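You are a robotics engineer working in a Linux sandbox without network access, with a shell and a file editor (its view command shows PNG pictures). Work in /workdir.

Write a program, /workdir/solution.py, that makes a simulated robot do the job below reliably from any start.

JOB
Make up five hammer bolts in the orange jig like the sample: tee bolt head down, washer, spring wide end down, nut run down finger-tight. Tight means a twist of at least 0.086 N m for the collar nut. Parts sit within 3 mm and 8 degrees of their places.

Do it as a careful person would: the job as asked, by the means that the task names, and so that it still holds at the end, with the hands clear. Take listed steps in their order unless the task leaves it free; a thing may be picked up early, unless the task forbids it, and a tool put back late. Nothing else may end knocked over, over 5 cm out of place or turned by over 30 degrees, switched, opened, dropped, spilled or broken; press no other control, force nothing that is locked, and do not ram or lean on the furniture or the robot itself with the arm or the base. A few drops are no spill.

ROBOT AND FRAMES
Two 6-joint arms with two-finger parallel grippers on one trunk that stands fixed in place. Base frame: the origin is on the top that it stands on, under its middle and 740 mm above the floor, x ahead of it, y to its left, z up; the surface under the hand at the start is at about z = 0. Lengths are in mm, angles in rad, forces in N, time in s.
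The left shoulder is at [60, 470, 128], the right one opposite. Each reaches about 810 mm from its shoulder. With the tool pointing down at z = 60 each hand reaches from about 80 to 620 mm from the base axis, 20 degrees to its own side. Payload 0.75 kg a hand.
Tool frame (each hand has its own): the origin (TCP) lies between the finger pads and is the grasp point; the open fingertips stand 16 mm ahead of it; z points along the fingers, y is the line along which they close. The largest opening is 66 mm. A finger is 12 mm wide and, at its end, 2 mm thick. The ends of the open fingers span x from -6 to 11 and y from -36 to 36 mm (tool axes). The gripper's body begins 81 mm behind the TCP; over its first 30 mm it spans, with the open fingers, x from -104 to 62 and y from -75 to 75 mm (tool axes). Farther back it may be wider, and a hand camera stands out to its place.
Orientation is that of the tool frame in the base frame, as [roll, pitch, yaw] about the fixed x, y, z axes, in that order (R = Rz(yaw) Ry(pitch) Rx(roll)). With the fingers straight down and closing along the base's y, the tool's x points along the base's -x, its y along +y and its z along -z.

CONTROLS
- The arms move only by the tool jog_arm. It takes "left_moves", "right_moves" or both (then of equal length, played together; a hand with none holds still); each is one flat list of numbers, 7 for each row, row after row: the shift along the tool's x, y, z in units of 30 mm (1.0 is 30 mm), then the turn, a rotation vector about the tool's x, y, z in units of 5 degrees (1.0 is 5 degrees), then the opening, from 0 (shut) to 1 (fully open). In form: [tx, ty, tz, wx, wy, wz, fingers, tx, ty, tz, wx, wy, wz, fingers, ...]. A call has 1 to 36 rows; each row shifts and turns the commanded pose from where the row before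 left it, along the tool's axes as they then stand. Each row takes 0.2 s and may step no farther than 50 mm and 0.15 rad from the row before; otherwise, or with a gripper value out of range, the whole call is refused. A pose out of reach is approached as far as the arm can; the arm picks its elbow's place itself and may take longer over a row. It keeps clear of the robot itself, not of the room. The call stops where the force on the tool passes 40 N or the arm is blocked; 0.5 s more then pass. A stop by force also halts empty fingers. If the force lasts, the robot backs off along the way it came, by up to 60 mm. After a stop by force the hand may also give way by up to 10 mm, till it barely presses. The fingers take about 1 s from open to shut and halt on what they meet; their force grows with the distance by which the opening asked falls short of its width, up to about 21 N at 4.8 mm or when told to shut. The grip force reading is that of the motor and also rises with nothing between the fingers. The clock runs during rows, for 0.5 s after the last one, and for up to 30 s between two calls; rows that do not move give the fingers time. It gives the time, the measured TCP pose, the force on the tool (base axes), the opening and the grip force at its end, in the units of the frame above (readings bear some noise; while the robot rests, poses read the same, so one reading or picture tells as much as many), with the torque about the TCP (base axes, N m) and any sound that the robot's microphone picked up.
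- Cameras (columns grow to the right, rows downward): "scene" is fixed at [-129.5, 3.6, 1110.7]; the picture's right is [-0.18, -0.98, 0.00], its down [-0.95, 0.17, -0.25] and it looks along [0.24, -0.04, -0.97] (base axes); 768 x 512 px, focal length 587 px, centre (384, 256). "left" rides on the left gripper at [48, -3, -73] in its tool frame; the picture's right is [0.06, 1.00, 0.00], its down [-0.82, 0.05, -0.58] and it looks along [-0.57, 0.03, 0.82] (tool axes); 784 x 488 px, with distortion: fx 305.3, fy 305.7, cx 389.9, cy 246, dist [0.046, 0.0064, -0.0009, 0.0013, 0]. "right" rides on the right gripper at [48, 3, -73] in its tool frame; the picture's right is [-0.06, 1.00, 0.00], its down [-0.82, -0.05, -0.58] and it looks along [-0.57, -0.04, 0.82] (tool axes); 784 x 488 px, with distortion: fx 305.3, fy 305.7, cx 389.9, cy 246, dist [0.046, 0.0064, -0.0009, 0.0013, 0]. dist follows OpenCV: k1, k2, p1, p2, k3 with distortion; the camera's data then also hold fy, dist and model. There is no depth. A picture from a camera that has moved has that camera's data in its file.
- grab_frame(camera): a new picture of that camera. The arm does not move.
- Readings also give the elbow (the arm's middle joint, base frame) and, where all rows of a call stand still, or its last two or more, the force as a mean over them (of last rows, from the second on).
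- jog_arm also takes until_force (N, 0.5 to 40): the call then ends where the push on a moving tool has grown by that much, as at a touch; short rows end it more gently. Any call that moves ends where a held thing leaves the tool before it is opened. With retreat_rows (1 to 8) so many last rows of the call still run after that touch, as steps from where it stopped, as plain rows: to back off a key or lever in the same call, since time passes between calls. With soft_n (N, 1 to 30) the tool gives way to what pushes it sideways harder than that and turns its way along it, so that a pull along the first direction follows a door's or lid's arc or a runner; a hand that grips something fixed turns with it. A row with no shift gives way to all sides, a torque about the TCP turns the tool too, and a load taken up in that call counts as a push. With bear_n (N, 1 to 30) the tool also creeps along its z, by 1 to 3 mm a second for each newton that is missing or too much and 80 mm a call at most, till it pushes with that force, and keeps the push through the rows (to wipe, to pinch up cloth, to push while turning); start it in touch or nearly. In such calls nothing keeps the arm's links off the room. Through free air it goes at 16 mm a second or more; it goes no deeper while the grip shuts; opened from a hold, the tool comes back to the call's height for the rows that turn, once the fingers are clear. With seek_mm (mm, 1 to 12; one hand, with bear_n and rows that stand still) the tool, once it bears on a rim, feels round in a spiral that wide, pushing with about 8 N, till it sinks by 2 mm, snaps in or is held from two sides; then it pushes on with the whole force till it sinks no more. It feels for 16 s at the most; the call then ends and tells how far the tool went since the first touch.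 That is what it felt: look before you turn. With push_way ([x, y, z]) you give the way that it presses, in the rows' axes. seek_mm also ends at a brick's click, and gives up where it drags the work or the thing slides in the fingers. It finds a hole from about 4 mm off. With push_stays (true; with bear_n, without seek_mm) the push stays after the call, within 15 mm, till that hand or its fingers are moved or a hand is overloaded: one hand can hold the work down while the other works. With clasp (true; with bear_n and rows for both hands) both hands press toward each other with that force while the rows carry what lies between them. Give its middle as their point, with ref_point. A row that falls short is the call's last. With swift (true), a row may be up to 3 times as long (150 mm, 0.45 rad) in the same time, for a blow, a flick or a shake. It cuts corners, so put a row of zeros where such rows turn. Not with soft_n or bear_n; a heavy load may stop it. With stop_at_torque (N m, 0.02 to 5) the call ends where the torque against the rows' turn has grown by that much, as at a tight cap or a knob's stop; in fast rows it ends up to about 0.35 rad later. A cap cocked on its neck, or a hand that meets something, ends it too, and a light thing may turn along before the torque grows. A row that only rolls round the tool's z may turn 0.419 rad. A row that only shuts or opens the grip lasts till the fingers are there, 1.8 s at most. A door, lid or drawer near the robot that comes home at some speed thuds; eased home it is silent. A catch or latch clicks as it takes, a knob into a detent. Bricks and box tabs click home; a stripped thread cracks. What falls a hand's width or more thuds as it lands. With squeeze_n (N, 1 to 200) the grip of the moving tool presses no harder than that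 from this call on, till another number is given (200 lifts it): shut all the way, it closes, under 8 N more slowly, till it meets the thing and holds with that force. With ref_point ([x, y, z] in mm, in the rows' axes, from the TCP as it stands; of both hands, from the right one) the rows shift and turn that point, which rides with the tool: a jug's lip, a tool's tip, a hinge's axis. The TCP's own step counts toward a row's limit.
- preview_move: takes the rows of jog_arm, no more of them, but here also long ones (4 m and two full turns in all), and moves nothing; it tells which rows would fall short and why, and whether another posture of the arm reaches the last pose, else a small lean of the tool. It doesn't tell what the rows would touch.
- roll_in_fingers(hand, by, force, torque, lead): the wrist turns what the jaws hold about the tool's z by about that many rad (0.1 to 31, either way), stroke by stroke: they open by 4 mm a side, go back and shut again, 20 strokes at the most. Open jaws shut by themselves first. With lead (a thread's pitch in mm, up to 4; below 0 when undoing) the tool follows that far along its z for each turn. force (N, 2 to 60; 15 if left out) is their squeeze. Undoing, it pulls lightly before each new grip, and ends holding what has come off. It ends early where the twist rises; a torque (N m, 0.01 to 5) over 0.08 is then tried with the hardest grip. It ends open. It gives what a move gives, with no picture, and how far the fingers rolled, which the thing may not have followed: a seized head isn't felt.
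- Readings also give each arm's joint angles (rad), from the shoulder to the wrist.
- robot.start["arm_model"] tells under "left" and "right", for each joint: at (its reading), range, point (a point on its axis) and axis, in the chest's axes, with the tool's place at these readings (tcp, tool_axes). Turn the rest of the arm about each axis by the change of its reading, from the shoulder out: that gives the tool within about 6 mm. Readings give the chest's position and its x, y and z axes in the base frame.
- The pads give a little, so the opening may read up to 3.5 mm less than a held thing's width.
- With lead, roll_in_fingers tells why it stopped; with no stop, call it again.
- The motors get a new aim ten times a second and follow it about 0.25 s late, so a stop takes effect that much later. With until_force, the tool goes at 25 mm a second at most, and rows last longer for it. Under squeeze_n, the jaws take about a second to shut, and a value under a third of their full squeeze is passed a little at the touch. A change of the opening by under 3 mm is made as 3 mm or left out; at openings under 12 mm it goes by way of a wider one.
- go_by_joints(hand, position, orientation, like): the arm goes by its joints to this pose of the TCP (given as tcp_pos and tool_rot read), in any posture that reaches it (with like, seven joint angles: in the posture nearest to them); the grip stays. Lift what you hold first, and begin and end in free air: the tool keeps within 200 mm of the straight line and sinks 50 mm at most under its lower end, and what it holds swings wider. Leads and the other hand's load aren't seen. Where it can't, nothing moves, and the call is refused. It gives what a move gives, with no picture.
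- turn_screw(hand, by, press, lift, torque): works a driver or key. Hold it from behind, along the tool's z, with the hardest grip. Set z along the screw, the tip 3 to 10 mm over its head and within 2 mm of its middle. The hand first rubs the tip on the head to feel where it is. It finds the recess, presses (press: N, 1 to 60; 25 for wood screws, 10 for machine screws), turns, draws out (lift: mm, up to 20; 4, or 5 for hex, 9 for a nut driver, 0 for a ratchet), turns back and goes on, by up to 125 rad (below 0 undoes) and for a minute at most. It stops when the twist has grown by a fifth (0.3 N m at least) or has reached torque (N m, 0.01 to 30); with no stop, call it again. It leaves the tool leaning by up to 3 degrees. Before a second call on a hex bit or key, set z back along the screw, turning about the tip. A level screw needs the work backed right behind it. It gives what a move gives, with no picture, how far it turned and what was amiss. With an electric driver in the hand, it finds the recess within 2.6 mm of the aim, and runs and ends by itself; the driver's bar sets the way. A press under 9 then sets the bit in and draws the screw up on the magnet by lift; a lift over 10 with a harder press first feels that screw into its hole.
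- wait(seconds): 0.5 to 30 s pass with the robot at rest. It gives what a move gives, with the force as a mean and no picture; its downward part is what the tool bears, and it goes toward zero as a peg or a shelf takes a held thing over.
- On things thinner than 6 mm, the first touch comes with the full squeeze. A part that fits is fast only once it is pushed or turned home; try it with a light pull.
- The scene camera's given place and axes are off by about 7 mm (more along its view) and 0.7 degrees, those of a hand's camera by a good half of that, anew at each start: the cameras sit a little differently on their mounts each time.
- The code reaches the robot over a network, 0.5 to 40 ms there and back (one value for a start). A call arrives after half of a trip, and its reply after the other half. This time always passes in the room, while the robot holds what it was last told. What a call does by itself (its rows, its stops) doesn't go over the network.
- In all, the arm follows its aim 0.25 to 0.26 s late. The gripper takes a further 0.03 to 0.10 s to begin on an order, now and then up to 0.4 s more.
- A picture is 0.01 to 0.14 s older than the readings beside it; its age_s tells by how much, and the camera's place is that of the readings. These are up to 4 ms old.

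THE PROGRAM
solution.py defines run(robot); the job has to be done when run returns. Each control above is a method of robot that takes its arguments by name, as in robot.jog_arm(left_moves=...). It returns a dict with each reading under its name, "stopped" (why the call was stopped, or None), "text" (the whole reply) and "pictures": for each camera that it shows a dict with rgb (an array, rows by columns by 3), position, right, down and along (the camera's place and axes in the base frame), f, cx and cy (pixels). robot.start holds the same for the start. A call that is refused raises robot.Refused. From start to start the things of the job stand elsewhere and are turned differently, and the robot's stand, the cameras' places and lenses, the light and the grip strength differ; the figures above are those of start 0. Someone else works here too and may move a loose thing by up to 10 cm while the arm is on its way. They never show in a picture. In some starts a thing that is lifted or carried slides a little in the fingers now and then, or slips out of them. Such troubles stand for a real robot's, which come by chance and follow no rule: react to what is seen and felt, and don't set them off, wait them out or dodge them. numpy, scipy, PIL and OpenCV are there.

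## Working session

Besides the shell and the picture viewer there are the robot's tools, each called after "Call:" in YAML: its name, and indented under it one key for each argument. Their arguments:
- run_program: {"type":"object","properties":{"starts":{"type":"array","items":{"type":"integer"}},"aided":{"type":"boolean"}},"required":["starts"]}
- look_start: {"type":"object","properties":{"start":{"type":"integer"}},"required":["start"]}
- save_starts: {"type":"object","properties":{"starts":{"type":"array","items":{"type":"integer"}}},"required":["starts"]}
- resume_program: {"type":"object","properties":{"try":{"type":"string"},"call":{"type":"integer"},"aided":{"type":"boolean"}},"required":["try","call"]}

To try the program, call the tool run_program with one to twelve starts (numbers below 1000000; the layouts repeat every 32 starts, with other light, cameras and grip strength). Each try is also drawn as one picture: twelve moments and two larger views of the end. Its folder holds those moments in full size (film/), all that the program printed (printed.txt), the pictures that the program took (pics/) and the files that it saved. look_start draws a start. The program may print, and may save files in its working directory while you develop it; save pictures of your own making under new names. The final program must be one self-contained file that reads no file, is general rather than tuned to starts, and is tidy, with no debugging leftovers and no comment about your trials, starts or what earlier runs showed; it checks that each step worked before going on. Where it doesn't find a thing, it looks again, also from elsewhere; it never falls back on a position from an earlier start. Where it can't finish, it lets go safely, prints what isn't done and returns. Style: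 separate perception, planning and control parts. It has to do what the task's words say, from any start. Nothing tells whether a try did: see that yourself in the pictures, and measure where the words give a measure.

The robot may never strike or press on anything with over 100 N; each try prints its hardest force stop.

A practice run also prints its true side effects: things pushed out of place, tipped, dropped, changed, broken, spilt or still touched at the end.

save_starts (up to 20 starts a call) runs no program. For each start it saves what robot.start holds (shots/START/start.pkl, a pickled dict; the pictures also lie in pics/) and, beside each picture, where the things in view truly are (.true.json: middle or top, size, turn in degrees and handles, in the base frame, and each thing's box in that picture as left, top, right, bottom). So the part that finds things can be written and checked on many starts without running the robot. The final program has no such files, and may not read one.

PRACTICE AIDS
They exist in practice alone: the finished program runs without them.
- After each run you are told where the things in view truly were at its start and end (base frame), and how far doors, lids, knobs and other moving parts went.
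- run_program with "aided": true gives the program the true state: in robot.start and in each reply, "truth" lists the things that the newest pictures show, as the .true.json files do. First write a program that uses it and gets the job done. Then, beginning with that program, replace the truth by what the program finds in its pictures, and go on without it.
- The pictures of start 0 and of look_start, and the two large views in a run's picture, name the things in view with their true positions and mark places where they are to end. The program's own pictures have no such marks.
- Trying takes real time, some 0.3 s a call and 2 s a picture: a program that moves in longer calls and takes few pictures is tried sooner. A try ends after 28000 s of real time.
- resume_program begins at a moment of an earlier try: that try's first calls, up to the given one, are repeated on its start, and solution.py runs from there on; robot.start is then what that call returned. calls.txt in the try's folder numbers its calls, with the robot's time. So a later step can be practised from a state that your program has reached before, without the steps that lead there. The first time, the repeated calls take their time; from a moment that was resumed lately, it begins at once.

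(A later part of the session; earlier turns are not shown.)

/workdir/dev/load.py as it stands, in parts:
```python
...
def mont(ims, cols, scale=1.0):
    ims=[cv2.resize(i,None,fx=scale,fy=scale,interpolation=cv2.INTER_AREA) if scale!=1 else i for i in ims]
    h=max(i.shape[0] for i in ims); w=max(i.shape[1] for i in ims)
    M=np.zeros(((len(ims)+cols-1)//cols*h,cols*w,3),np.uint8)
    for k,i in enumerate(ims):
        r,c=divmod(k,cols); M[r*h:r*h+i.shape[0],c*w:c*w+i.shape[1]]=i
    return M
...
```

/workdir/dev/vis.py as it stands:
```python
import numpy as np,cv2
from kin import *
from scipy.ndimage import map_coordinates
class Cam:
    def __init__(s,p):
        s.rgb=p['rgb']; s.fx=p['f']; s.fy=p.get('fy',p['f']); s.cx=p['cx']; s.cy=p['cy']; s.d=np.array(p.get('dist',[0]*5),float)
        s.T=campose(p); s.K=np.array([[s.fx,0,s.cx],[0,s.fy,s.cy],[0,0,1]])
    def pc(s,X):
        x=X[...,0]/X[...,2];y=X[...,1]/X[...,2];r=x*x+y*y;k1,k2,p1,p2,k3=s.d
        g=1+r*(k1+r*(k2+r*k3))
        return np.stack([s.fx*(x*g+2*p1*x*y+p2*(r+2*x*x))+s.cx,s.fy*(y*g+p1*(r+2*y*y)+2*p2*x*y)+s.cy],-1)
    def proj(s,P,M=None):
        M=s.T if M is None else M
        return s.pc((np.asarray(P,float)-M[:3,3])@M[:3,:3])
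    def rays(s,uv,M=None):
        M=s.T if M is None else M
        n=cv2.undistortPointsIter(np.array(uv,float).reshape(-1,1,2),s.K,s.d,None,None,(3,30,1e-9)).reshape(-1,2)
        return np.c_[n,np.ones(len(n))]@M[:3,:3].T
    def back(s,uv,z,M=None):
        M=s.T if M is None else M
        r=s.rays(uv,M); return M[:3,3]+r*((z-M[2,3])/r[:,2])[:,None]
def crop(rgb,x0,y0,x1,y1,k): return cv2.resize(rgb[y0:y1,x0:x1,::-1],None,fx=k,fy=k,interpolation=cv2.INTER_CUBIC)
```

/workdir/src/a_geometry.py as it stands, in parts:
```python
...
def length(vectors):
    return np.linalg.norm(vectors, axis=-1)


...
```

```bash
cd /workdir; cat src/b_pictures.py; cat dev/load.py; cat dev/jig.py; cat tmp/fing2.py
```

```text
# =============================================================================
# Perception: pictures and edges
# =============================================================================

class View:
    """A picture with its lens and with the camera's pose in the frame of interest."""

    def __init__(self, picture, pose=None):
        self.rgb = picture["rgb"]
        self.size = np.array(self.rgb.shape[1::-1])
        self.focal = np.array([picture["f"], picture.get("fy", picture["f"])])
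        self.centre = np.array([picture["cx"], picture["cy"]])
        self.distortion = np.array(picture.get("dist", np.zeros(5)), float)
        self.given = frame_of_axes(picture["position"], [picture[k] for k in ("right", "down", "along")])
        self.pose = self.given if pose is None else pose
        self.free = np.ones(self.rgb.shape[:2], bool)

    @property
    def eye(self):
        return self.pose[:3, 3]

    @cached_property
    def colour(self):
        return cv2.GaussianBlur(self.rgb.astype(np.float32), (0, 0), 0.7)

    def project(self, points, pose=None):
        pose = self.pose if pose is None else pose
        seen = (np.asarray(points, float) - pose[:3, 3]) @ pose[:3, :3]
        depth = np.maximum(seen[..., 2], 0.3 * length(seen))
        x, y = seen[..., 0] / depth, seen[..., 1] / depth
        k1, k2, p1, p2, k3 = self.distortion
        r = x * x + y * y
        gain = 1 + r * (k1 + r * (k2 + r * k3))
        bent = [x * gain + 2 * p1 * x * y + p2 * (r + 2 * x * x),
                y * gain + 2 * p2 * x * y + p1 * (r + 2 * y * y)]
        return np.stack(bent, -1) * self.focal + self.centre

    def on_level(self, pixels, height):
        """Where the rays through the pixels meet a level plane."""
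        flat = (np.array(pixels, float).reshape(-1, 1, 2) - self.centre) / self.focal
        flat = cv2.undistortPoints(flat, np.eye(3), self.distortion).reshape(-1, 2)
        rays = np.c_[flat, np.ones(len(flat))] @ self.pose[:3, :3].T
        return self.eye + rays * ((height - self.eye[2]) / np.minimum(rays[:, 2], -1e-3))[:, None]

    def lookup(self, image, pixels):
        columns, rows = (np.clip(np.rint(pixels[..., i]), 0, self.size[i] - 1).astype(int) for i in (0, 1))
        return image[rows, columns]

    def shows(self, pixels, border=4):
        inside = ((pixels >= border) & (pixels < self.size - border)).all(-1)
        return inside & self.lookup(self.free, pixels)

    def sample(self, pixels):
        pixels = pixels.astype(np.float32)
        return cv2.remap(self.colour, pixels[..., 0], pixels[..., 1], cv2.INTER_LINEAR,
                         borderMode=cv2.BORDER_REPLICATE)

    def edge_field(self, blur):
        """Per pixel, the edge's strength (0 to 1) times the cosine and sine of twice its angle."""
        cache = self.__dict__.setdefault("fields", {})
        if blur not in cache:
            dx, dy = (cv2.Sobel(self.colour, cv2.CV_32F, *order) / 8 for order in ((1, 0), (0, 1)))
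            doubled = np.dstack([(dx * dx - dy * dy).sum(2), (2 * dx * dy).sum(2)])
            knee = 1.5 + 0.035 * cv2.blur(self.colour.mean(2), (9, 9))
            doubled /= (length(doubled) + knee * knee)[..., None]
            cache[blur] = cv2.GaussianBlur(doubled, (0, 0), blur)
        return cache[blur]

    def outline(self, points, tangents, pose=None):
        """The pixels of edge points and the edges' normals in the picture."""
        pixels = self.project(points, pose)
        along = unit(self.project(points + 0.1 * tangents, pose) - pixels)
        return pixels, np.stack([-along[..., 1], along[..., 0]], -1)

    def agreement(self, pixels, normals, blur):
        """For each point, how well the picture has an edge with that normal there."""
        found = self.lookup(self.edge_field(blur), pixels)
        nx, ny = normals[..., 0], normals[..., 1]
        return found[..., 0] * (nx * nx - ny * ny) + found[..., 1] * 2 * nx * ny

    def trace(self, pixels, normals, reach, judge):
        """Searches along each normal for the edge that the judge rates best.

        Returns the edges' pixels and which of them were found."""
        offsets = np.arange(-reach - 3, reach + 3.01, 0.5)
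        line = pixels[:, None] + normals[:, None] * offsets[:, None]
        aside = normals[:, None, ::-1] * [1, -1]
        profile = sum(self.sample(line + aside * k) for k in (-1, 0, 1)) / 3
        strength, weight = judge(profile, offsets / reach)
        peak = (strength >= np.roll(strength, 1, 1)) & (strength >= np.roll(strength, -1, 1))
        merit = strength * weight * peak * (abs(offsets) <= reach) * self.shows(line)
        best = np.clip(merit.argmax(1), 1, len(offsets) - 2)
        rows = np.arange(len(best))
        before, top, after = (strength[rows, best + k] for k in (-1, 0, 1))
        finer = np.clip(0.5 * (before - after) / np.minimum(before - 2 * top + after, -1e-6), -1, 1)
        return pixels + normals * (offsets[best] + 0.5 * finer)[:, None], merit[rows, best] > 0


def rise(profile):
    """The slope along profiles that are sampled every half pixel, per pixel."""
    return sum(np.roll(profile, -k, 1) - np.roll(profile, k, 1) for k in (1, 2)) / 3


def any_edge(profile, nearness):
    strength = length(rise(profile))
    return strength, (strength > 2.5) * np.exp(-nearness ** 2) / np.sqrt(strength + 5)


def redness(colour):
    return (colour[..., 0] - colour[..., 1]) / (colour.sum(-1) + 20)


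def segment(start, end, count):
    """Edge points and their tangents along a straight piece."""
    start, end = np.array(start, float), np.array(end, float)
    shares = (np.arange(count) + 0.5) / count
    return start + np.outer(shares, end - start), np.tile(unit(end - start), (count, 1))


def circle(radius, height, count, start=0.0, end=2 * np.pi):
    angles = start + (np.arange(count) + 0.5) / count * (end - start)
    cos, sin = np.cos(angles), np.sin(angles)
    return np.c_[radius * cos, radius * sin, np.full(count, height)], np.c_[-sin, cos, 0 * cos]


def joined(pieces):
    return tuple(np.concatenate(column) for column in zip(*pieces))


def fit_edges(misses, x, steps, spread, scale, rounds=4):
    """Robust Gauss-Newton on the misses (pixels), with a prior that holds x near zero.

    Returns x, the misses, and the information that they give on x."""
    prior = np.diag(1 / np.square(spread))
    for _ in range(rounds):
        miss, jacobian = slopes(misses, x, steps)
        weighted = jacobian.T / (1 + (miss / scale) ** 2) / (0.7 * scale) ** 2
        information = weighted @ jacobian
        x = x - np.linalg.solve(information + prior, weighted @ miss + prior @ x)
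    return x, misses(x), information
import glob,pickle,sys,os
def source(): return ''.join(open(f).read() for f in sorted(glob.glob('/workdir/src/*.py')))
exec(compile(source(),'ALL','exec'))
np.set_printoptions(precision=2,suppress=True,linewidth=200)
def mont(ims, cols, scale=1.0):
    ims=[cv2.resize(i,None,fx=scale,fy=scale,interpolation=cv2.INTER_AREA) if scale!=1 else i for i in ims]
    h=max(i.shape[0] for i in ims); w=max(i.shape[1] for i in ims)
    M=np.zeros(((len(ims)+cols-1)//cols*h,cols*w,3),np.uint8)
    for k,i in enumerate(ims):
        r,c=divmod(k,cols); M[r*h:r*h+i.shape[0],c*w:c*w+i.shape[1]]=i
    return M
def shot(s): return pickle.load(open(f'/workdir/shots/{s}/start.pkl','rb'))
def readpose(o,side): return frame(o[side+'_tcp_pos'],Rotation.from_euler('xyz',o[side+'_tool_rot']).as_matrix())
from vis import *
from scipy.optimize import least_squares
def feats(rgb):
    f=cv2.GaussianBlur(rgb.astype(np.float32),(0,0),0.7)
    s=f.sum(2)+20
    orange=(f[...,0]-f[...,1])/s
    return f,orange
def samp(im,uv):
    return cv2.remap(im,uv[...,0].astype(np.float32),uv[...,1].astype(np.float32),cv2.INTER_LINEAR,borderMode=cv2.BORDER_REPLICATE)
SH=np.array([175,28,24,17.7,6.5,2.0,64.]) # halfL, halfW, H, a, b, c, pitch
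def model(sh,eye):
    """points (jig frame: x across, y along, z up), tangents, inward dirs, kind"""
    Lh,Wh,H,a,b,c,pit=sh
    P=[];D=[];N=[];K=[]
    def seg(p,q,n,inw,k):
        p=np.array(p,float);q=np.array(q,float)
        for t in (np.arange(n)+1)/(n+1): P.append(p+(q-p)*t);D.append((q-p)/np.linalg.norm(q-p));N.append(inw);K.append(k)
    for s in(-1,1):
        z=0 if s*eye[0]>29 else H
        seg([s*Wh,-Lh,z],[s*Wh,Lh,z],60,[-s,0,0],0)
        z=0 if s*eye[1]>176 else H
        seg([-Wh,s*Lh,z],[Wh,s*Lh,z],10,[0,-s,0],0)
        for i in range(-2,3):
            seg([s*b,i*pit-a,H-c],[s*b,i*pit+a,H-c],8,[-s,0,0],1)
            seg([-b,i*pit+s*a,H-c],[b,i*pit+s*a,H-c],4,[0,-s,0],1)
    return np.array(P),np.array(D),np.array(N,float),np.array(K)
def measure(cam,M,sh,r,F,eye=None):
    f,orange=F
    eye=M[:3,3] if eye is None else eye
    P,D,N,K=model(sh,eye)
    front=((P-M[:3,3])@M[:3,2])>0.45*np.linalg.norm(P-M[:3,3],axis=1)
    u=cam.proj(P,M);t=cam.proj(P+D*.1,M)-u;t/=np.linalg.norm(t,axis=1)[:,None]
    n=np.c_[-t[:,1],t[:,0]];n*=np.sign(((cam.proj(P+N*.1,M)-u)*n).sum(1))[:,None]
    s=np.arange(-r-3,r+3.01,.5)
    uv=u[:,None]+n[:,None]*s[None,:,None]
    o=sum(samp(orange,uv+t[:,None]*k) for k in(-1,0,1))/3; c=sum(samp(f,uv+t[:,None]*k) for k in(-1,0,1))/3
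    red=c[...,0]; rg=c[...,0]-c[...,1]
    prof=np.where(K[:,None]==0,rg if r<5 else o*300,-red)
    g=np.zeros_like(prof); g[:,2:-2]=prof[:,4:]-prof[:,:-4]+prof[:,3:-1]-prof[:,1:-3]
    oi=np.roll(o,-6,1);oo=np.roll(o,6,1);co=np.roll(c,6,1)
    green=(co[...,1]-co[...,0])/(co.sum(2)+20)>0.012
    ok=np.where(K[:,None]==0,(oi>.12)&green,(oi>.08)&(oo>.12))
    g2=np.where(ok,g,0);g2[:,:6]=0;g2[:,-6:]=0
    i=g2.argmax(1);I=np.arange(len(i));i=np.clip(i,1,len(s)-2)
    a,b,cc=g[I,i-1],g[I,i],g[I,i+1]
    off=s[i]+.5*np.clip(.5*(a-cc)/np.minimum(a-2*b+cc,-1e-6),-1,1)
    e=u+n*off[:,None]
    v=front&(g2[I,i]>8)&(b>=a)&(b>=cc)&(e[:,0]>4)&(e[:,0]<779)&(e[:,1]>4)&(e[:,1]<483)
    return dict(v=v,e=e[v],n=n[v],eye=eye.copy(),K=K[v],P=P[v])
def upd(M,x): return T(rv(x[3:])@M[:3,:3],M[:3,3]+x[:3])

def gn(res,x,scale,steps,nprior,it=6):
    x=np.array(x,float)
    for k in range(it):
        r=res(x);Jm=np.array([(res(x+d)-r)/d.sum() for d in np.diag(steps)]).T
        w=1/(1+(r/scale)**2); 
        if nprior: w[-nprior:]=1
        Hs=Jm.T@(Jm*w[:,None]); x=x-np.linalg.solve(Hs+1e-9*np.eye(len(x)),Jm.T@(w*r))
    return x,res(x),Hs
def fit(cam,M,sh,radii=(45,30,20,12,6,3,3)):
    F=feats(cam.rgb);M0=M.copy();x=np.zeros(6)
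    for r in radii:
        m=measure(cam,upd(M0,x),sh,r,F)
        if len(m['e'])<20: return None
        def res(x): return np.r_[((cam.proj(m['P'],upd(M0,x))-m['e'])*m['n']).sum(1),x/np.array([10,10,10,.07,.07,.07])*r/10]
        x,f,H=gn(res,x,max(r/4,.4) if r>3 else .5,[.01]*3+[1e-4]*3,6)
    m['res']=f[:-6];m['cov']=np.linalg.inv(H)*.3**2
    return upd(M0,x),m
exec(open('/workdir/tmp/fing.py').read().split('C=cam(')[0].replace('print(MO','#'))
def fmodel(p,w):
    xa,xb,za,zb,sa,e,xc,yc,cx,cy=p;out=[]
    for s in(-1,1):
        y=s*(w/2+e)
        out+=[segment([xa-sa*2,y,za-2],[xa-sa*50,y,za-50],30),segment([xa+1,y,za+(zb-za)/9],[xb-1,y,zb-(zb-za)/9],8),segment([xc+cx*2,s*(w/2+yc+cy*2),14],[xc+cx*32,s*(w/2+yc+cy*32),-16],24)]
    return joined(out)
p=np.array([-1,8,15.5,15.5,.18,0,8,1.5,.09,.5])
p[6:]=[8,1.5,.1,.6]
V=[]
for e in E:
    w=e['last'][e['side']+'_gripper_width']
    if w>25: V.append([View(e['out']['pictures'][e['side']]),e['side'],w,(0,e['side'])])
for s in range(1,32):
    d=shot(s)
    for a in OFF: V.append([View(d['pictures'][a]),a,66,(s,a)])
def judge(profile,near):
    s=length(rise(profile)); return s,(s>2)*np.exp(-near**2/2)/np.sqrt(s+5)
def coarse(v,a,w,p):
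    P,D=fmodel(p,w);g=np.arange(-10,10.1,1.);best=(-9,0)
    _,n=v.outline(P,D,MO[a])
    G=np.array(list(itertools.product(g,g,g)))
    sc=v.agreement(v.project(P[None]-G[:,None],MO[a]),n,3).mean(1)
    return np.r_[MO[a][:3,:3].T@G[sc.argmax()],0,0,0],sc.max()
# find C slope first
v=V[0][0];M=cam('left',np.array(OFF['left']));best=[]
for cy in np.arange(.2,1.1,.02):
    p[9]=cy;P,D=fmodel(p,66);best.append((v.agreement(*v.outline(P,D,M),2).mean(),cy))
p[9]=max(best)[1];print(p)
Xs={}
for v,a,w,k in V:
    if k not in Xs: Xs[k]=coarse(v,a,w,p)[0]
keys=list(Xs)
for it,r in enumerate((12,8,5,3,3,3)):
    n=len(p);H=np.zeros((n+6*len(keys),)*2);g=np.zeros(len(H));allr=[]
    for v,a,w,k in V:
        P,D=fmodel(p,w);u,nn=v.outline(P,D,cam(a,Xs[k]));e,ok=v.trace(u,nn,r,judge)
        f=lambda x:((v.project(fmodel(p+x[:n],w)[0],cam(a,Xs[k]+x[n:]))-e)*nn).sum(1)[ok]
        m,Jm=slopes(f,np.zeros(n+6),np.r_[[1e-3]*n,POSE_STEPS]);sc=max(r/4,.5);W=Jm.T/(1+(m/sc)**2)/sc**2/4
        i=np.r_[np.arange(n),n+6*keys.index(k)+np.arange(6)];H[np.ix_(i,i)]+=W@Jm;g[i]+=W@m;allr.append(np.median(abs(m)))
    pr=np.r_[np.zeros(n),np.tile([1/2.5**2]*3+[1/.004**2]*3,len(keys))];x=np.r_[p,np.concatenate([Xs[k] for k in keys])]
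    d=-np.linalg.solve(H+np.diag(pr+1e-3),g+pr*x);p=p+d[:n]
    for i,k in enumerate(keys): Xs[k]=Xs[k]+d[n+6*i:n+6*i+6]
    print(np.round(p,3).tolist(),np.median(allr),np.max(allr))
A=np.array([Xs[k] for k in keys])*[1,1,1,57,57,57];print(A[:6],A.mean(0),A.std(0),abs(A).max(0))
```

```bash
cd /workdir; cat dev/drv.py; cat solution.py; cat tmp/fing.py; cat dev/vis.py; cat tmp/an9.py; ls runs; cat shots/0/pics/*scene*.true.json | head -c 3000
```

```text
import numpy as np,pickle
from kin import *
LOG=[]
class A:
    def __init__(s,robot,side):
        s.r=robot; s.side=side; s.last=robot.start; s.open=1.0
        s.k=Kin(robot.start,side); s.cmd=pose(robot.start,side); s.qc=s.k.ik(s.cmd,s.q()); s.tag=None
    def q(s): return s.k.readq(s.last,s.side)
    def pose(s): return pose(s.last,s.side)
    def call(s,name,**k):
        o=getattr(s.r,name)(**k)
        if s.side+'_tcp_pos' in o: s.last=o
        LOG.append(dict(name=name,args=k,out=o,side=s.side,cmd=s.cmd.copy(),qc=s.qc.copy(),last={a:b for a,b in s.last.items() if a not in('pictures','text')},tag=s.tag))
        return o
    def rows(s,M,step=30,ang=0.12):
        p0,R0=s.cmd[:3,3],s.cmd[:3,:3]; p=M[:3,3]
        w=logR(R0.T@M[:3,:3])
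        n=int(max(1,np.ceil(np.linalg.norm(p-p0)/step),np.ceil(np.linalg.norm(w)/ang)))
        rows=[];Rk=R0
        for i in range(n):
            rows+=list(Rk.T@(p-p0)/n/30)+list(np.degrees(w)/n/5)+[s.open]
            Rk=Rk@rv(w/n)
        s.cmd=M.copy(); s.qc=s.k.ik(M,s.qc)
        return [float(x) for x in rows]
    def goto(s,M,step=30,hold=0,**k):
        r=s.rows(M,step)+[0,0,0,0,0,0,float(s.open)]*hold
        return s.call('jog_arm',**{s.side+'_moves':r},**k)
    def gotoq(s,q,**k): return s.goto(s.k.fk(q),**k)
    def pic(s): return s.call('grab_frame',camera=s.side)
def save(robot): pickle.dump((robot.start,LOG),open('log.pkl','wb'))
import sys; sys.path.insert(0,'/workdir/dev')
from drv import *
np.set_printoptions(precision=1,suppress=True,linewidth=200)
def run(robot):
    L=A(robot,'left');R=A(robot,'right')
    R.goto(T(DOWN,[250,-330,150]))
    L.goto(T(DOWN,[300,60,100]))
    q0=L.qc.copy()
    for j,st in ((4,.001),(3,.001),(0,.0005),(2,.001)):
        L.tag=('sweep',j)
        for k in list(range(1,26))+list(range(24,-1,-1)):
            q=q0.copy();q[j]+=k*st
            L.gotoq(q)
    L.tag='joints'
    for p in ([200,150,120],[300,60,110],[300,60,110],[301,60,110]):
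        L.cmd=T(DOWN,p);L.qc=L.k.ik(L.cmd,L.qc)
        o=L.call('go_by_joints',hand='left',position=p,orientation=[np.pi,0,np.pi]);print('gbj',o['clock'],(L.q()-L.qc)*1e3,o['left_wrist_force'])
        o=L.goto(L.cmd);print('  still',o['clock'],(L.q()-L.qc)*1e3,o['left_mean force'])
    L.tag='open'
    for a,p in ((L,[130,100,100]),(R,[130,-100,100])):
        a.goto(T(DOWN,[p[0],p[1],150]));a.goto(T(DOWN,p));a.tag='open'
        for w in (1,.8,.6,.45,.3,.18,0):
            a.open=w;o=a.goto(a.cmd,hold=3);a.pic();print(w,o[a.side+'_gripper_width'],o[a.side+'_grasp_force'],o['clock'])
        if a is L: a.goto(T(DOWN,[200,200,150]))
    R.tag='touch'
    R.goto(T(DOWN,[130,-100,40]))
    for z in range(35,-15,-4):
        o=R.goto(T(DOWN,[130,-100,z]),hold=2);print(z,R.pose()[:3,3],o['right_mean force'],(R.q()-R.qc)*1e3)
    R.goto(T(DOWN,[130,-100,60]))
    o=R.goto(T(DOWN,[130,-100,-30]),until_force=6);print(o['text'][:900])
    for i in range(2): o=R.goto(R.cmd);print(R.pose()[:3,3],o['right_mean force'])
    M=R.cmd.copy();M[2,3]+=40;o=R.goto(M,hold=2);print(R.pose()[:3,3],o['right_mean force'])
    save(robot)
exec(open('/workdir/dev/load.py').read())
st,LOG=pickle.load(open('runs/007_start0/log.pkl','rb'))
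E=[e for e in LOG if e['name']=='grab_frame']
MO={a:np.mean([inverse(readpose(shot(s),a))@View(shot(s)['pictures'][a]).given for s in range(32)],0) for a in('left','right')}
print(MO['left'][:3].round(4),MO['right'][:3].round(4))
OFF={'left':[1.47,2.44,4.29,0,0,0],'right':[-1.3,1.63,-3.72,.002,.006,.005]}
def cam(a,x): return MO[a]@frame(x[:3],turn(x[3:]))
C=cam('left',np.array(OFF['left']));v=View(E[0]['out']['pictures']['left'],C)
def ray(p):
    f=cv2.undistortPoints(((np.array(p,float)-v.centre)/v.focal).reshape(1,1,2),np.eye(3),v.distortion).ravel();return C[:3,:3]@np.r_[f,1]
def onplane(p,y): r=ray(p);return C[:3,3]+r*(y-C[1,3])/r[1]
print([onplane(p,-33) for p in((276,168),(280,197),(153,487))],[onplane(p,33) for p in((498,181),(491,210),(598,487))])
def tri(obs):
    A=0;b=0
    for p,w in obs:
        r=unit(ray(p));P=np.eye(3)-np.outer(r,r);A=A+P;b=b+P@(C[:3,3]+[0,w/2,0])
    return np.linalg.solve(A,b)
print('knee',tri([((75,240),66),((191,246),40),((270,249),20)]))
print('bulge top',tri([((106,233),40),((220,238),20),((276,242),12)]))
print('hole',tri([((52,372),40),((184,378),20),((237,378),12)]))
print('bulge out',tri([((141,370),20),((201,378),12)]))
print('root',tri([((150,417),20),((208,418),12)]))
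for p in[(0,211),(150,229)]:print(ray(p))
print('C at 66,20', tri([((0,211),66),((150,229),20)]))
import numpy as np,cv2
from kin import *
from scipy.ndimage import map_coordinates
class Cam:
    def __init__(s,p):
        s.rgb=p['rgb']; s.fx=p['f']; s.fy=p.get('fy',p['f']); s.cx=p['cx']; s.cy=p['cy']; s.d=np.array(p.get('dist',[0]*5),float)
        s.T=campose(p); s.K=np.array([[s.fx,0,s.cx],[0,s.fy,s.cy],[0,0,1]])
    def pc(s,X):
        x=X[...,0]/X[...,2];y=X[...,1]/X[...,2];r=x*x+y*y;k1,k2,p1,p2,k3=s.d
        g=1+r*(k1+r*(k2+r*k3))
        return np.stack([s.fx*(x*g+2*p1*x*y+p2*(r+2*x*x))+s.cx,s.fy*(y*g+p1*(r+2*y*y)+2*p2*x*y)+s.cy],-1)
    def proj(s,P,M=None):
        M=s.T if M is None else M
        return s.pc((np.asarray(P,float)-M[:3,3])@M[:3,:3])
    def rays(s,uv,M=None):
        M=s.T if M is None else M
        n=cv2.undistortPointsIter(np.array(uv,float).reshape(-1,1,2),s.K,s.d,None,None,(3,30,1e-9)).reshape(-1,2)
        return np.c_[n,np.ones(len(n))]@M[:3,:3].T
    def back(s,uv,z,M=None):
        M=s.T if M is None else M
        r=s.rays(uv,M); return M[:3,3]+r*((z-M[2,3])/r[:,2])[:,None]
def crop(rgb,x0,y0,x1,y1,k): return cv2.resize(rgb[y0:y1,x0:x1,::-1],None,fx=k,fy=k,interpolation=cv2.INTER_CUBIC)
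import sys; sys.path.insert(0,'/workdir/dev'); sys.path.insert(0,'/workdir/tmp')
from jig import *
from mont import mont
import pickle
st,LOG=pickle.load(open('runs/007_start0/log.pkl','rb'))
E=[e for e in LOG if e['name']=='grab_frame']
P=[e['out']['pictures'][e['side']]['rgb'] for e in E]
g=lambda im:(255*(im/255.)**.6).astype(np.uint8)
top=mont([g(P[i])[...,::-1] for i in (0,2,4,5)],2)
cv2.imwrite('tmp/a.png',top)
002_start1
004_start0
005_start0
006_start0
006_start1
006_start2
007_start0
{"time_s": 0.0, "things": [{"name": "tee bolt", "centre": [91.0, 261.0, 26.0], "size": [34.0, 12.0, 52.0], "yaw": -32.0, "tilt": 0, "foot_top_z": [0.0, 52.0], "box": [225, 303, 240, 322]}, {"name": "wide washer", "centre": [350.0, 345.0, 20.0], "size": [36.0, 36.0, 4.0], "yaw": -90.0, "tilt": 0, "foot_top_z": [18.0, 22.0], "box": [166, 181, 185, 199]}, {"name": "cone spring", "centre": [172.0, -239.0, 12.0], "size": [32.0, 32.0, 24.0], "yaw": -70.0, "tilt": 0, "foot_top_z": [0.0, 24.0], "box": [475, 219, 491, 236]}, {"name": "tee bolt", "centre": [215.0, 285.0, 32.0], "size": [34.0, 12.0, 52.0], "yaw": -90.0, "tilt": 0, "foot_top_z": [6.0, 58.0], "box": [204, 242, 223, 255]}, {"name": "wide washer", "centre": [350.0, 285.0, 20.0], "size": [36.0, 36.0, 4.0], "yaw": -90.0, "tilt": 0, "foot_top_z": [18.0, 22.0], "box": [196, 176, 215, 194]}, {"name": "cone spring", "centre": [168.0, -316.0, 12.0], "size": [32.0, 32.0, 24.0], "yaw": 15.0, "tilt": 0, "foot_top_z": [0.0, 24.0], "box": [514, 215, 530, 231]}, {"name": "tee bolt", "centre": [237.0, 94.0, 26.0], "size": [34.0, 12.0, 52.0], "yaw": 165.0, "tilt": 0, "foot_top_z": [0.0, 52.0], "box": [304, 215, 314, 234]}, {"name": "wide washer", "centre": [350.0, 225.0, 20.0], "size": [36.0, 36.0, 4.0], "yaw": -90.0, "tilt": 0, "foot_top_z": [18.0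, 22.0], "box": [227, 171, 245, 189]}, {"name": "cone spring", "centre": [340.0, -375.0, 12.0], "size": [32.0, 32.0, 24.0], "yaw": 51.0, "tilt": 0, "foot_top_z": [0.0, 24.0], "box": [523, 130, 539, 147]}, {"name": "tee bolt", "centre": [275.0, 315.0, 32.0], "size": [34.0, 12.0, 52.0], "yaw": -90.0, "tilt": 0, "foot_top_z": [6.0, 58.0], "box": [185, 214, 205, 229]}, {"name": "wide washer", "centre": [410.0, 315.0, 20.0], "size": [36.0, 36.0, 4.0], "yaw": -90.0, "tilt": 0, "foot_top_z": [18.0, 22.0], "box": [179, 154, 196, 168]}, {"name": "cone spring", "centre": [288.0, -289.0, 12.0], "size": [32.0, 32.0, 24.0], "yaw": 147.0, "tilt": 0, "foot_top_z": [0.0, 24.0], "box": [488, 160, 503, 177]}, {"name": "tee bolt", "centre": [275.0, 255.0, 32.0], "size": [34.0, 12.0, 52.0], "yaw": -90.0, "tilt": 0, "foot_top_z": [6.0, 58.0], "box": [217, 209, 235, 224]}, {"name": "wide washer", "centre": [410.0, 255.0, 20.0], "size": [36.0, 36.0, 4.0], "yaw": -90.0, "tilt": 0, "foot_top_z": [18.0, 22.0], "box": [211, 147, 223, 163]}, {"name": "cone spring", "centre": [230.0, -262.0, 12.0], "size": [32.0, 32.0, 24.0], "yaw": -172.0, "tilt": 0, "foot_top_z": [0.0, 24.0], "box": [481, 189, 496, 206]}, {"name": "collar nut", "centre": [381.0, -179.0, 7.0], "size": [26.0, 26.0, 13.0], "yaw": 128.0, "tilt": 0, "foot_top_z": [0.0, 13.0], "box": [426, 130, 439, 143]}]}
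```

View /workdir/start0/pics/000_scene.png

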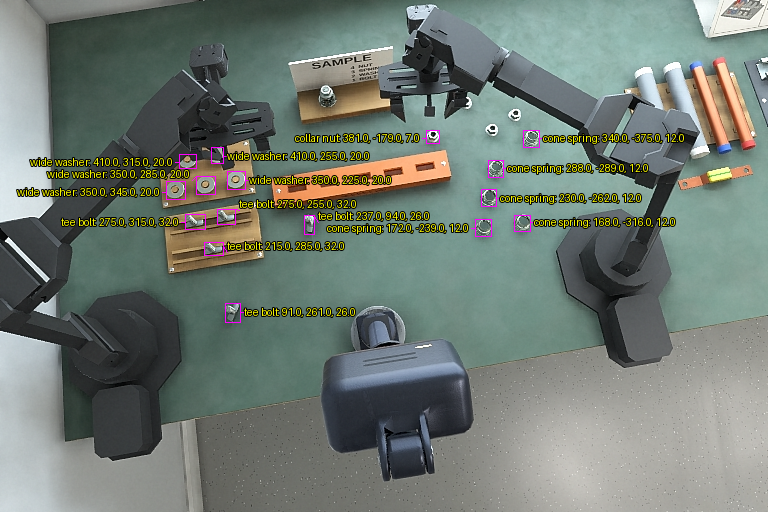

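View /workdir/start0/pics/000_left.png

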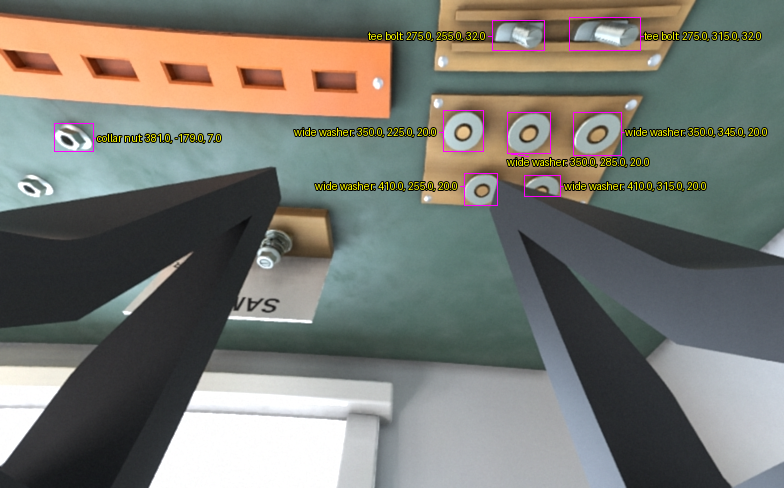

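View /workdir/start0/pics/000_right.png

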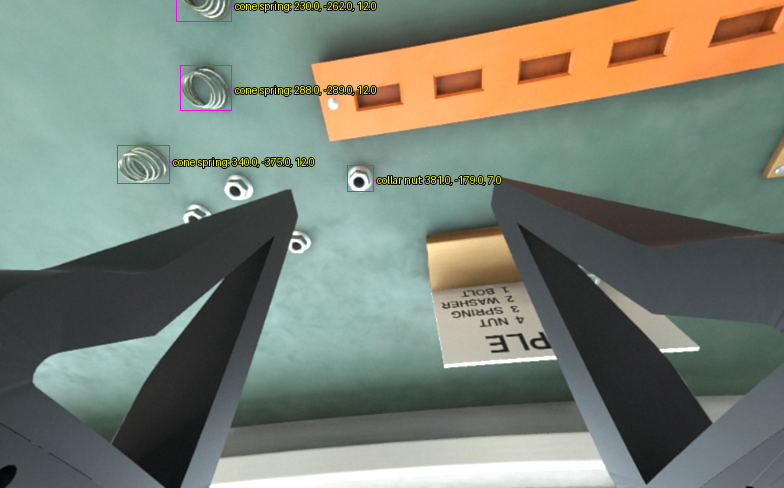

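```bash
cd /workdir; df -h . | tail -1; du -sh runs/*; ls runs/007_start0 runs/007_start0/pics | head -30; head -5 runs/007_start0/calls.txt | cut -c1-200; tail -8 runs/007_start0/calls.txt | cut -c1-200; cat > tmp/t1.py <<'E'
exec(open('/workdir/dev/load.py').read())
import json
st,LOG=pickle.load(open('runs/007_start0/log.pkl','rb'))
print([k for k in LOG[0]['out']]); print(LOG[0]['out']['text'])
print(st['arm_model']['left'])
E=[e for e in LOG if e['name']=='grab_frame']
P=[e['out']['pictures'][e['side']]['rgb'] for e in E]
g=lambda im:(255*(im/255.)**.6).astype(np.uint8)
cv2.imwrite('tmp/a.png',mont([g(P[i])[...,::-1] for i in (2,4,5,6)],2,.7))
allp={}
for s in range(32):
    T={}
    for f in glob.glob(f'shots/{s}/pics/*.true.json'):
        for t in json.load(open(f))['things']: T[tuple(t['centre'])]=t
    allp[s]=list(T.values())
pickle.dump(allp,open('tmp/truth.pkl','wb'))
print(set(t['name'] for v in allp.values() for t in v))
for s,v in allp.items():
    for t in v:
        c=np.array(t['centre'][:2]); d=min(length(c-[60,470]),length(c-[60,-470]))
        if length(c)<170 or d<170 or d>540: print(s,t['name'],c,int(length(c)),int(d),end=' | ')
E
python3 tmp/t1.py
```

```text
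/dev/vda        252G  2.1G   80G   3% /
1.4M	runs/002_start1
29M	runs/004_start0
78M	runs/005_start0
85M	runs/006_start0
83M	runs/006_start1
84M	runs/006_start2
31M	runs/007_start0
runs/007_start0:
calls.txt
film
film.png
log.pkl
pics
printed.txt
solution.py

runs/007_start0/pics:
000_left.json
000_left.png
000_right.json
000_right.png
000_scene.json
000_scene.png
242_left.json
242_left.png
244_left.json
244_left.png
246_left.json
246_left.png
248_left.json
248_left.png
250_left.json
250_left.png
253_left.json
253_left.png
255_left.json
255_left.png
1 2.2 s jog_arm
2 4.1 s jog_arm
3 4.8 s jog_arm
4 5.5 s jog_arm
5 6.2 s jog_arm
255 197.4 s jog_arm
256 198.5 s jog_arm
257 199.7 s jog_arm
258 200.8 s jog_arm
259 204.6 s jog_arm
260 205.3 s jog_arm
261 206.0 s jog_arm
262 207.3 s jog_arm
['stopped', 'text', 'clock', 'left_tcp_pos', 'left_tool_rot', 'left_wrist_force', 'left_torque', 'left_gripper_width', 'left_grasp_force', 'left_joint angles', 'left_elbow', 'right_tcp_pos', 'right_tool_rot', 'right_wrist_force', 'right_torque', 'right_gripper_width', 'right_grasp_force', 'right_joint angles', 'right_elbow', "right joints allow a turn about the tool's z of", 'chest position', 'chest axes', 'pictures']
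clock: 2.2
left_tcp_pos: [303.7, 183.8, 250.3]
left_tool_rot: [3.133, -0.003, 3.14]
left_wrist_force: [-1.8, 1.9, -2.0]
left_torque: [-0.15, -0.04, -0.01]
left_gripper_width: 66.0
left_grasp_force: 0.1
left_joint angles: [0.866, 0.065, 0.0, 1.417, -0.002, 1.669, 0.864]
left_elbow: [111.1, 410.0, 424.0]
right_tcp_pos: [250.9, -326.8, 150.7]
right_tool_rot: [-3.142, -0.007, 3.14]
right_wrist_force: [5.2, 4.6, 1.7]
right_torque: [-0.19, 0.15, -0.01]
right_gripper_width: 66.0
right_grasp_force: 0.0
right_joint angles: [0.639, -0.358, 0.0, 2.197, 0.005, 1.309, 0.639]
right_elbow: [20.0, -499.9, 429.8]
right joints allow a turn about the tool's z of: [2.443, -3.665]
chest position: [0.1, -0.2, 127.9]
chest axes: [[1.0, 0.0, 0.0], [0.0, 1.0, 0.0], [0.0, 0.0, 1.0]]
{'at': [0.86621, 0.06528, 0.0, 1.41738, 0.0007, 1.66906, 0.86376], 'range': [[-3.05433, 3.05433], [-1.81514, 1.22173], [0.0, 0.0], [0.03491, 3.10669], [-3.05433, 3.05433], [-1.8326, 2.19911], [-3.05433, 3.05433]], 'point': [[60.0, 470.0, -48.0], [60.0, 470.0, 0.0], [60.0, 470.0, 0.0], [111.2, 409.8, 295.5], [240.2, 258.0, 313.1], [304.7, 182.1, 321.9], [304.0, 182.9, 217.2]], 'axis': [[0.0, 0.0, -1.0], [0.7619, 0.6477, 0.0], [0.0, 0.0, 0.0], [0.7619, 0.6477, 0.0], [-0.6452, 0.7589, -0.088], [0.7619, 0.6477, -0.0006], [0.0071, -0.0073, 0.9999]], 'slides': [False, False, False, False, False, False, False], 'tcp': [303.4, 183.6, 122.2], 'tool_axes': [[-1.0, 0.0016, 0.0063], [0.0017, 1.0, 0.0073], [-0.0063, 0.0073, -1.0]]}
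{'cone spring', 'collar nut', 'tee bolt', 'wide washer'}
1 cone spring [ 193. -407.] 450 147 | 2 cone spring [112. -48.] 121 425 | 3 cone spring [ 122. -322.] 344 160 | 4 tee bolt [106. 310.] 327 166 | 4 cone spring [ 180. -368.] 409 157 | 5 tee bolt [165. 345.] 382 163 | 5 cone spring [  91. -128.] 157 343 | 5 cone spring [  65. -323.] 329 147 | 5 tee bolt [-12. 145.] 145 332 | 5 cone spring [ 163. -376.] 409 139 | 6 cone spring [ 195. -372.] 420 166 | 6 tee bolt [ 94. 319.] 332 154 | 8 tee bolt [ 57. 339.] 343 131 | 9 tee bolt [188. 406.] 447 143 | 9 cone spring [ 137. -334.] 361 156 | 10 tee bolt [215. 445.] 494 157 | 10 collar nut [464. -94.] 473 551 | 11 tee bolt [115. 345.] 363 136 | 11 cone spring [ 115. -320.] 340 159 | 11 cone spring [ 202. -429.] 474 147 | 12 tee bolt [165. 345.] 382 163 | 13 tee bolt [215. 445.] 494 157 | 13 cone spring [102. -48.] 112 424 | 14 tee bolt [  9. 134.] 134 339 | 16 cone spring [ 156. -331.] 365 168 | 17 tee bolt [ 68. 302.] 309 168 | 18 tee bolt [165. 345.] 382 163 | 18 cone spring [  52. -336.] 340 134 | 19 cone spring [ 109. -341.] 357 137 | 20 cone spring [ 187. -391.] 433 149 | 20 collar nut [ 587. -152.] 606 615 | 21 tee bolt [215. 445.] 494 157 | 23 tee bolt [ 98. 338.] 351 137 | 23 cone spring [ 105. -330.] 346 147 | 24 tee bolt [215. 445.] 494 157 | 25 tee bolt [165. 345.] 382 163 | 25 tee bolt [102.  76.] 127 396 | 25 tee bolt [ 96. 336.] 349 138 | 25 cone spring [ 202. -391.] 440 162 | 26 tee bolt [ 30. 323.] 324 150 | 27 tee bolt [ 47. 302.] 305 168 | 29 cone spring [ 207. -412.] 461 158 | 30 tee bolt [215. 445.] 494 157 | 30 cone spring [122. -27.] 124 447 | 31 cone spring [ 133. -357.] 380 134 | 
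```

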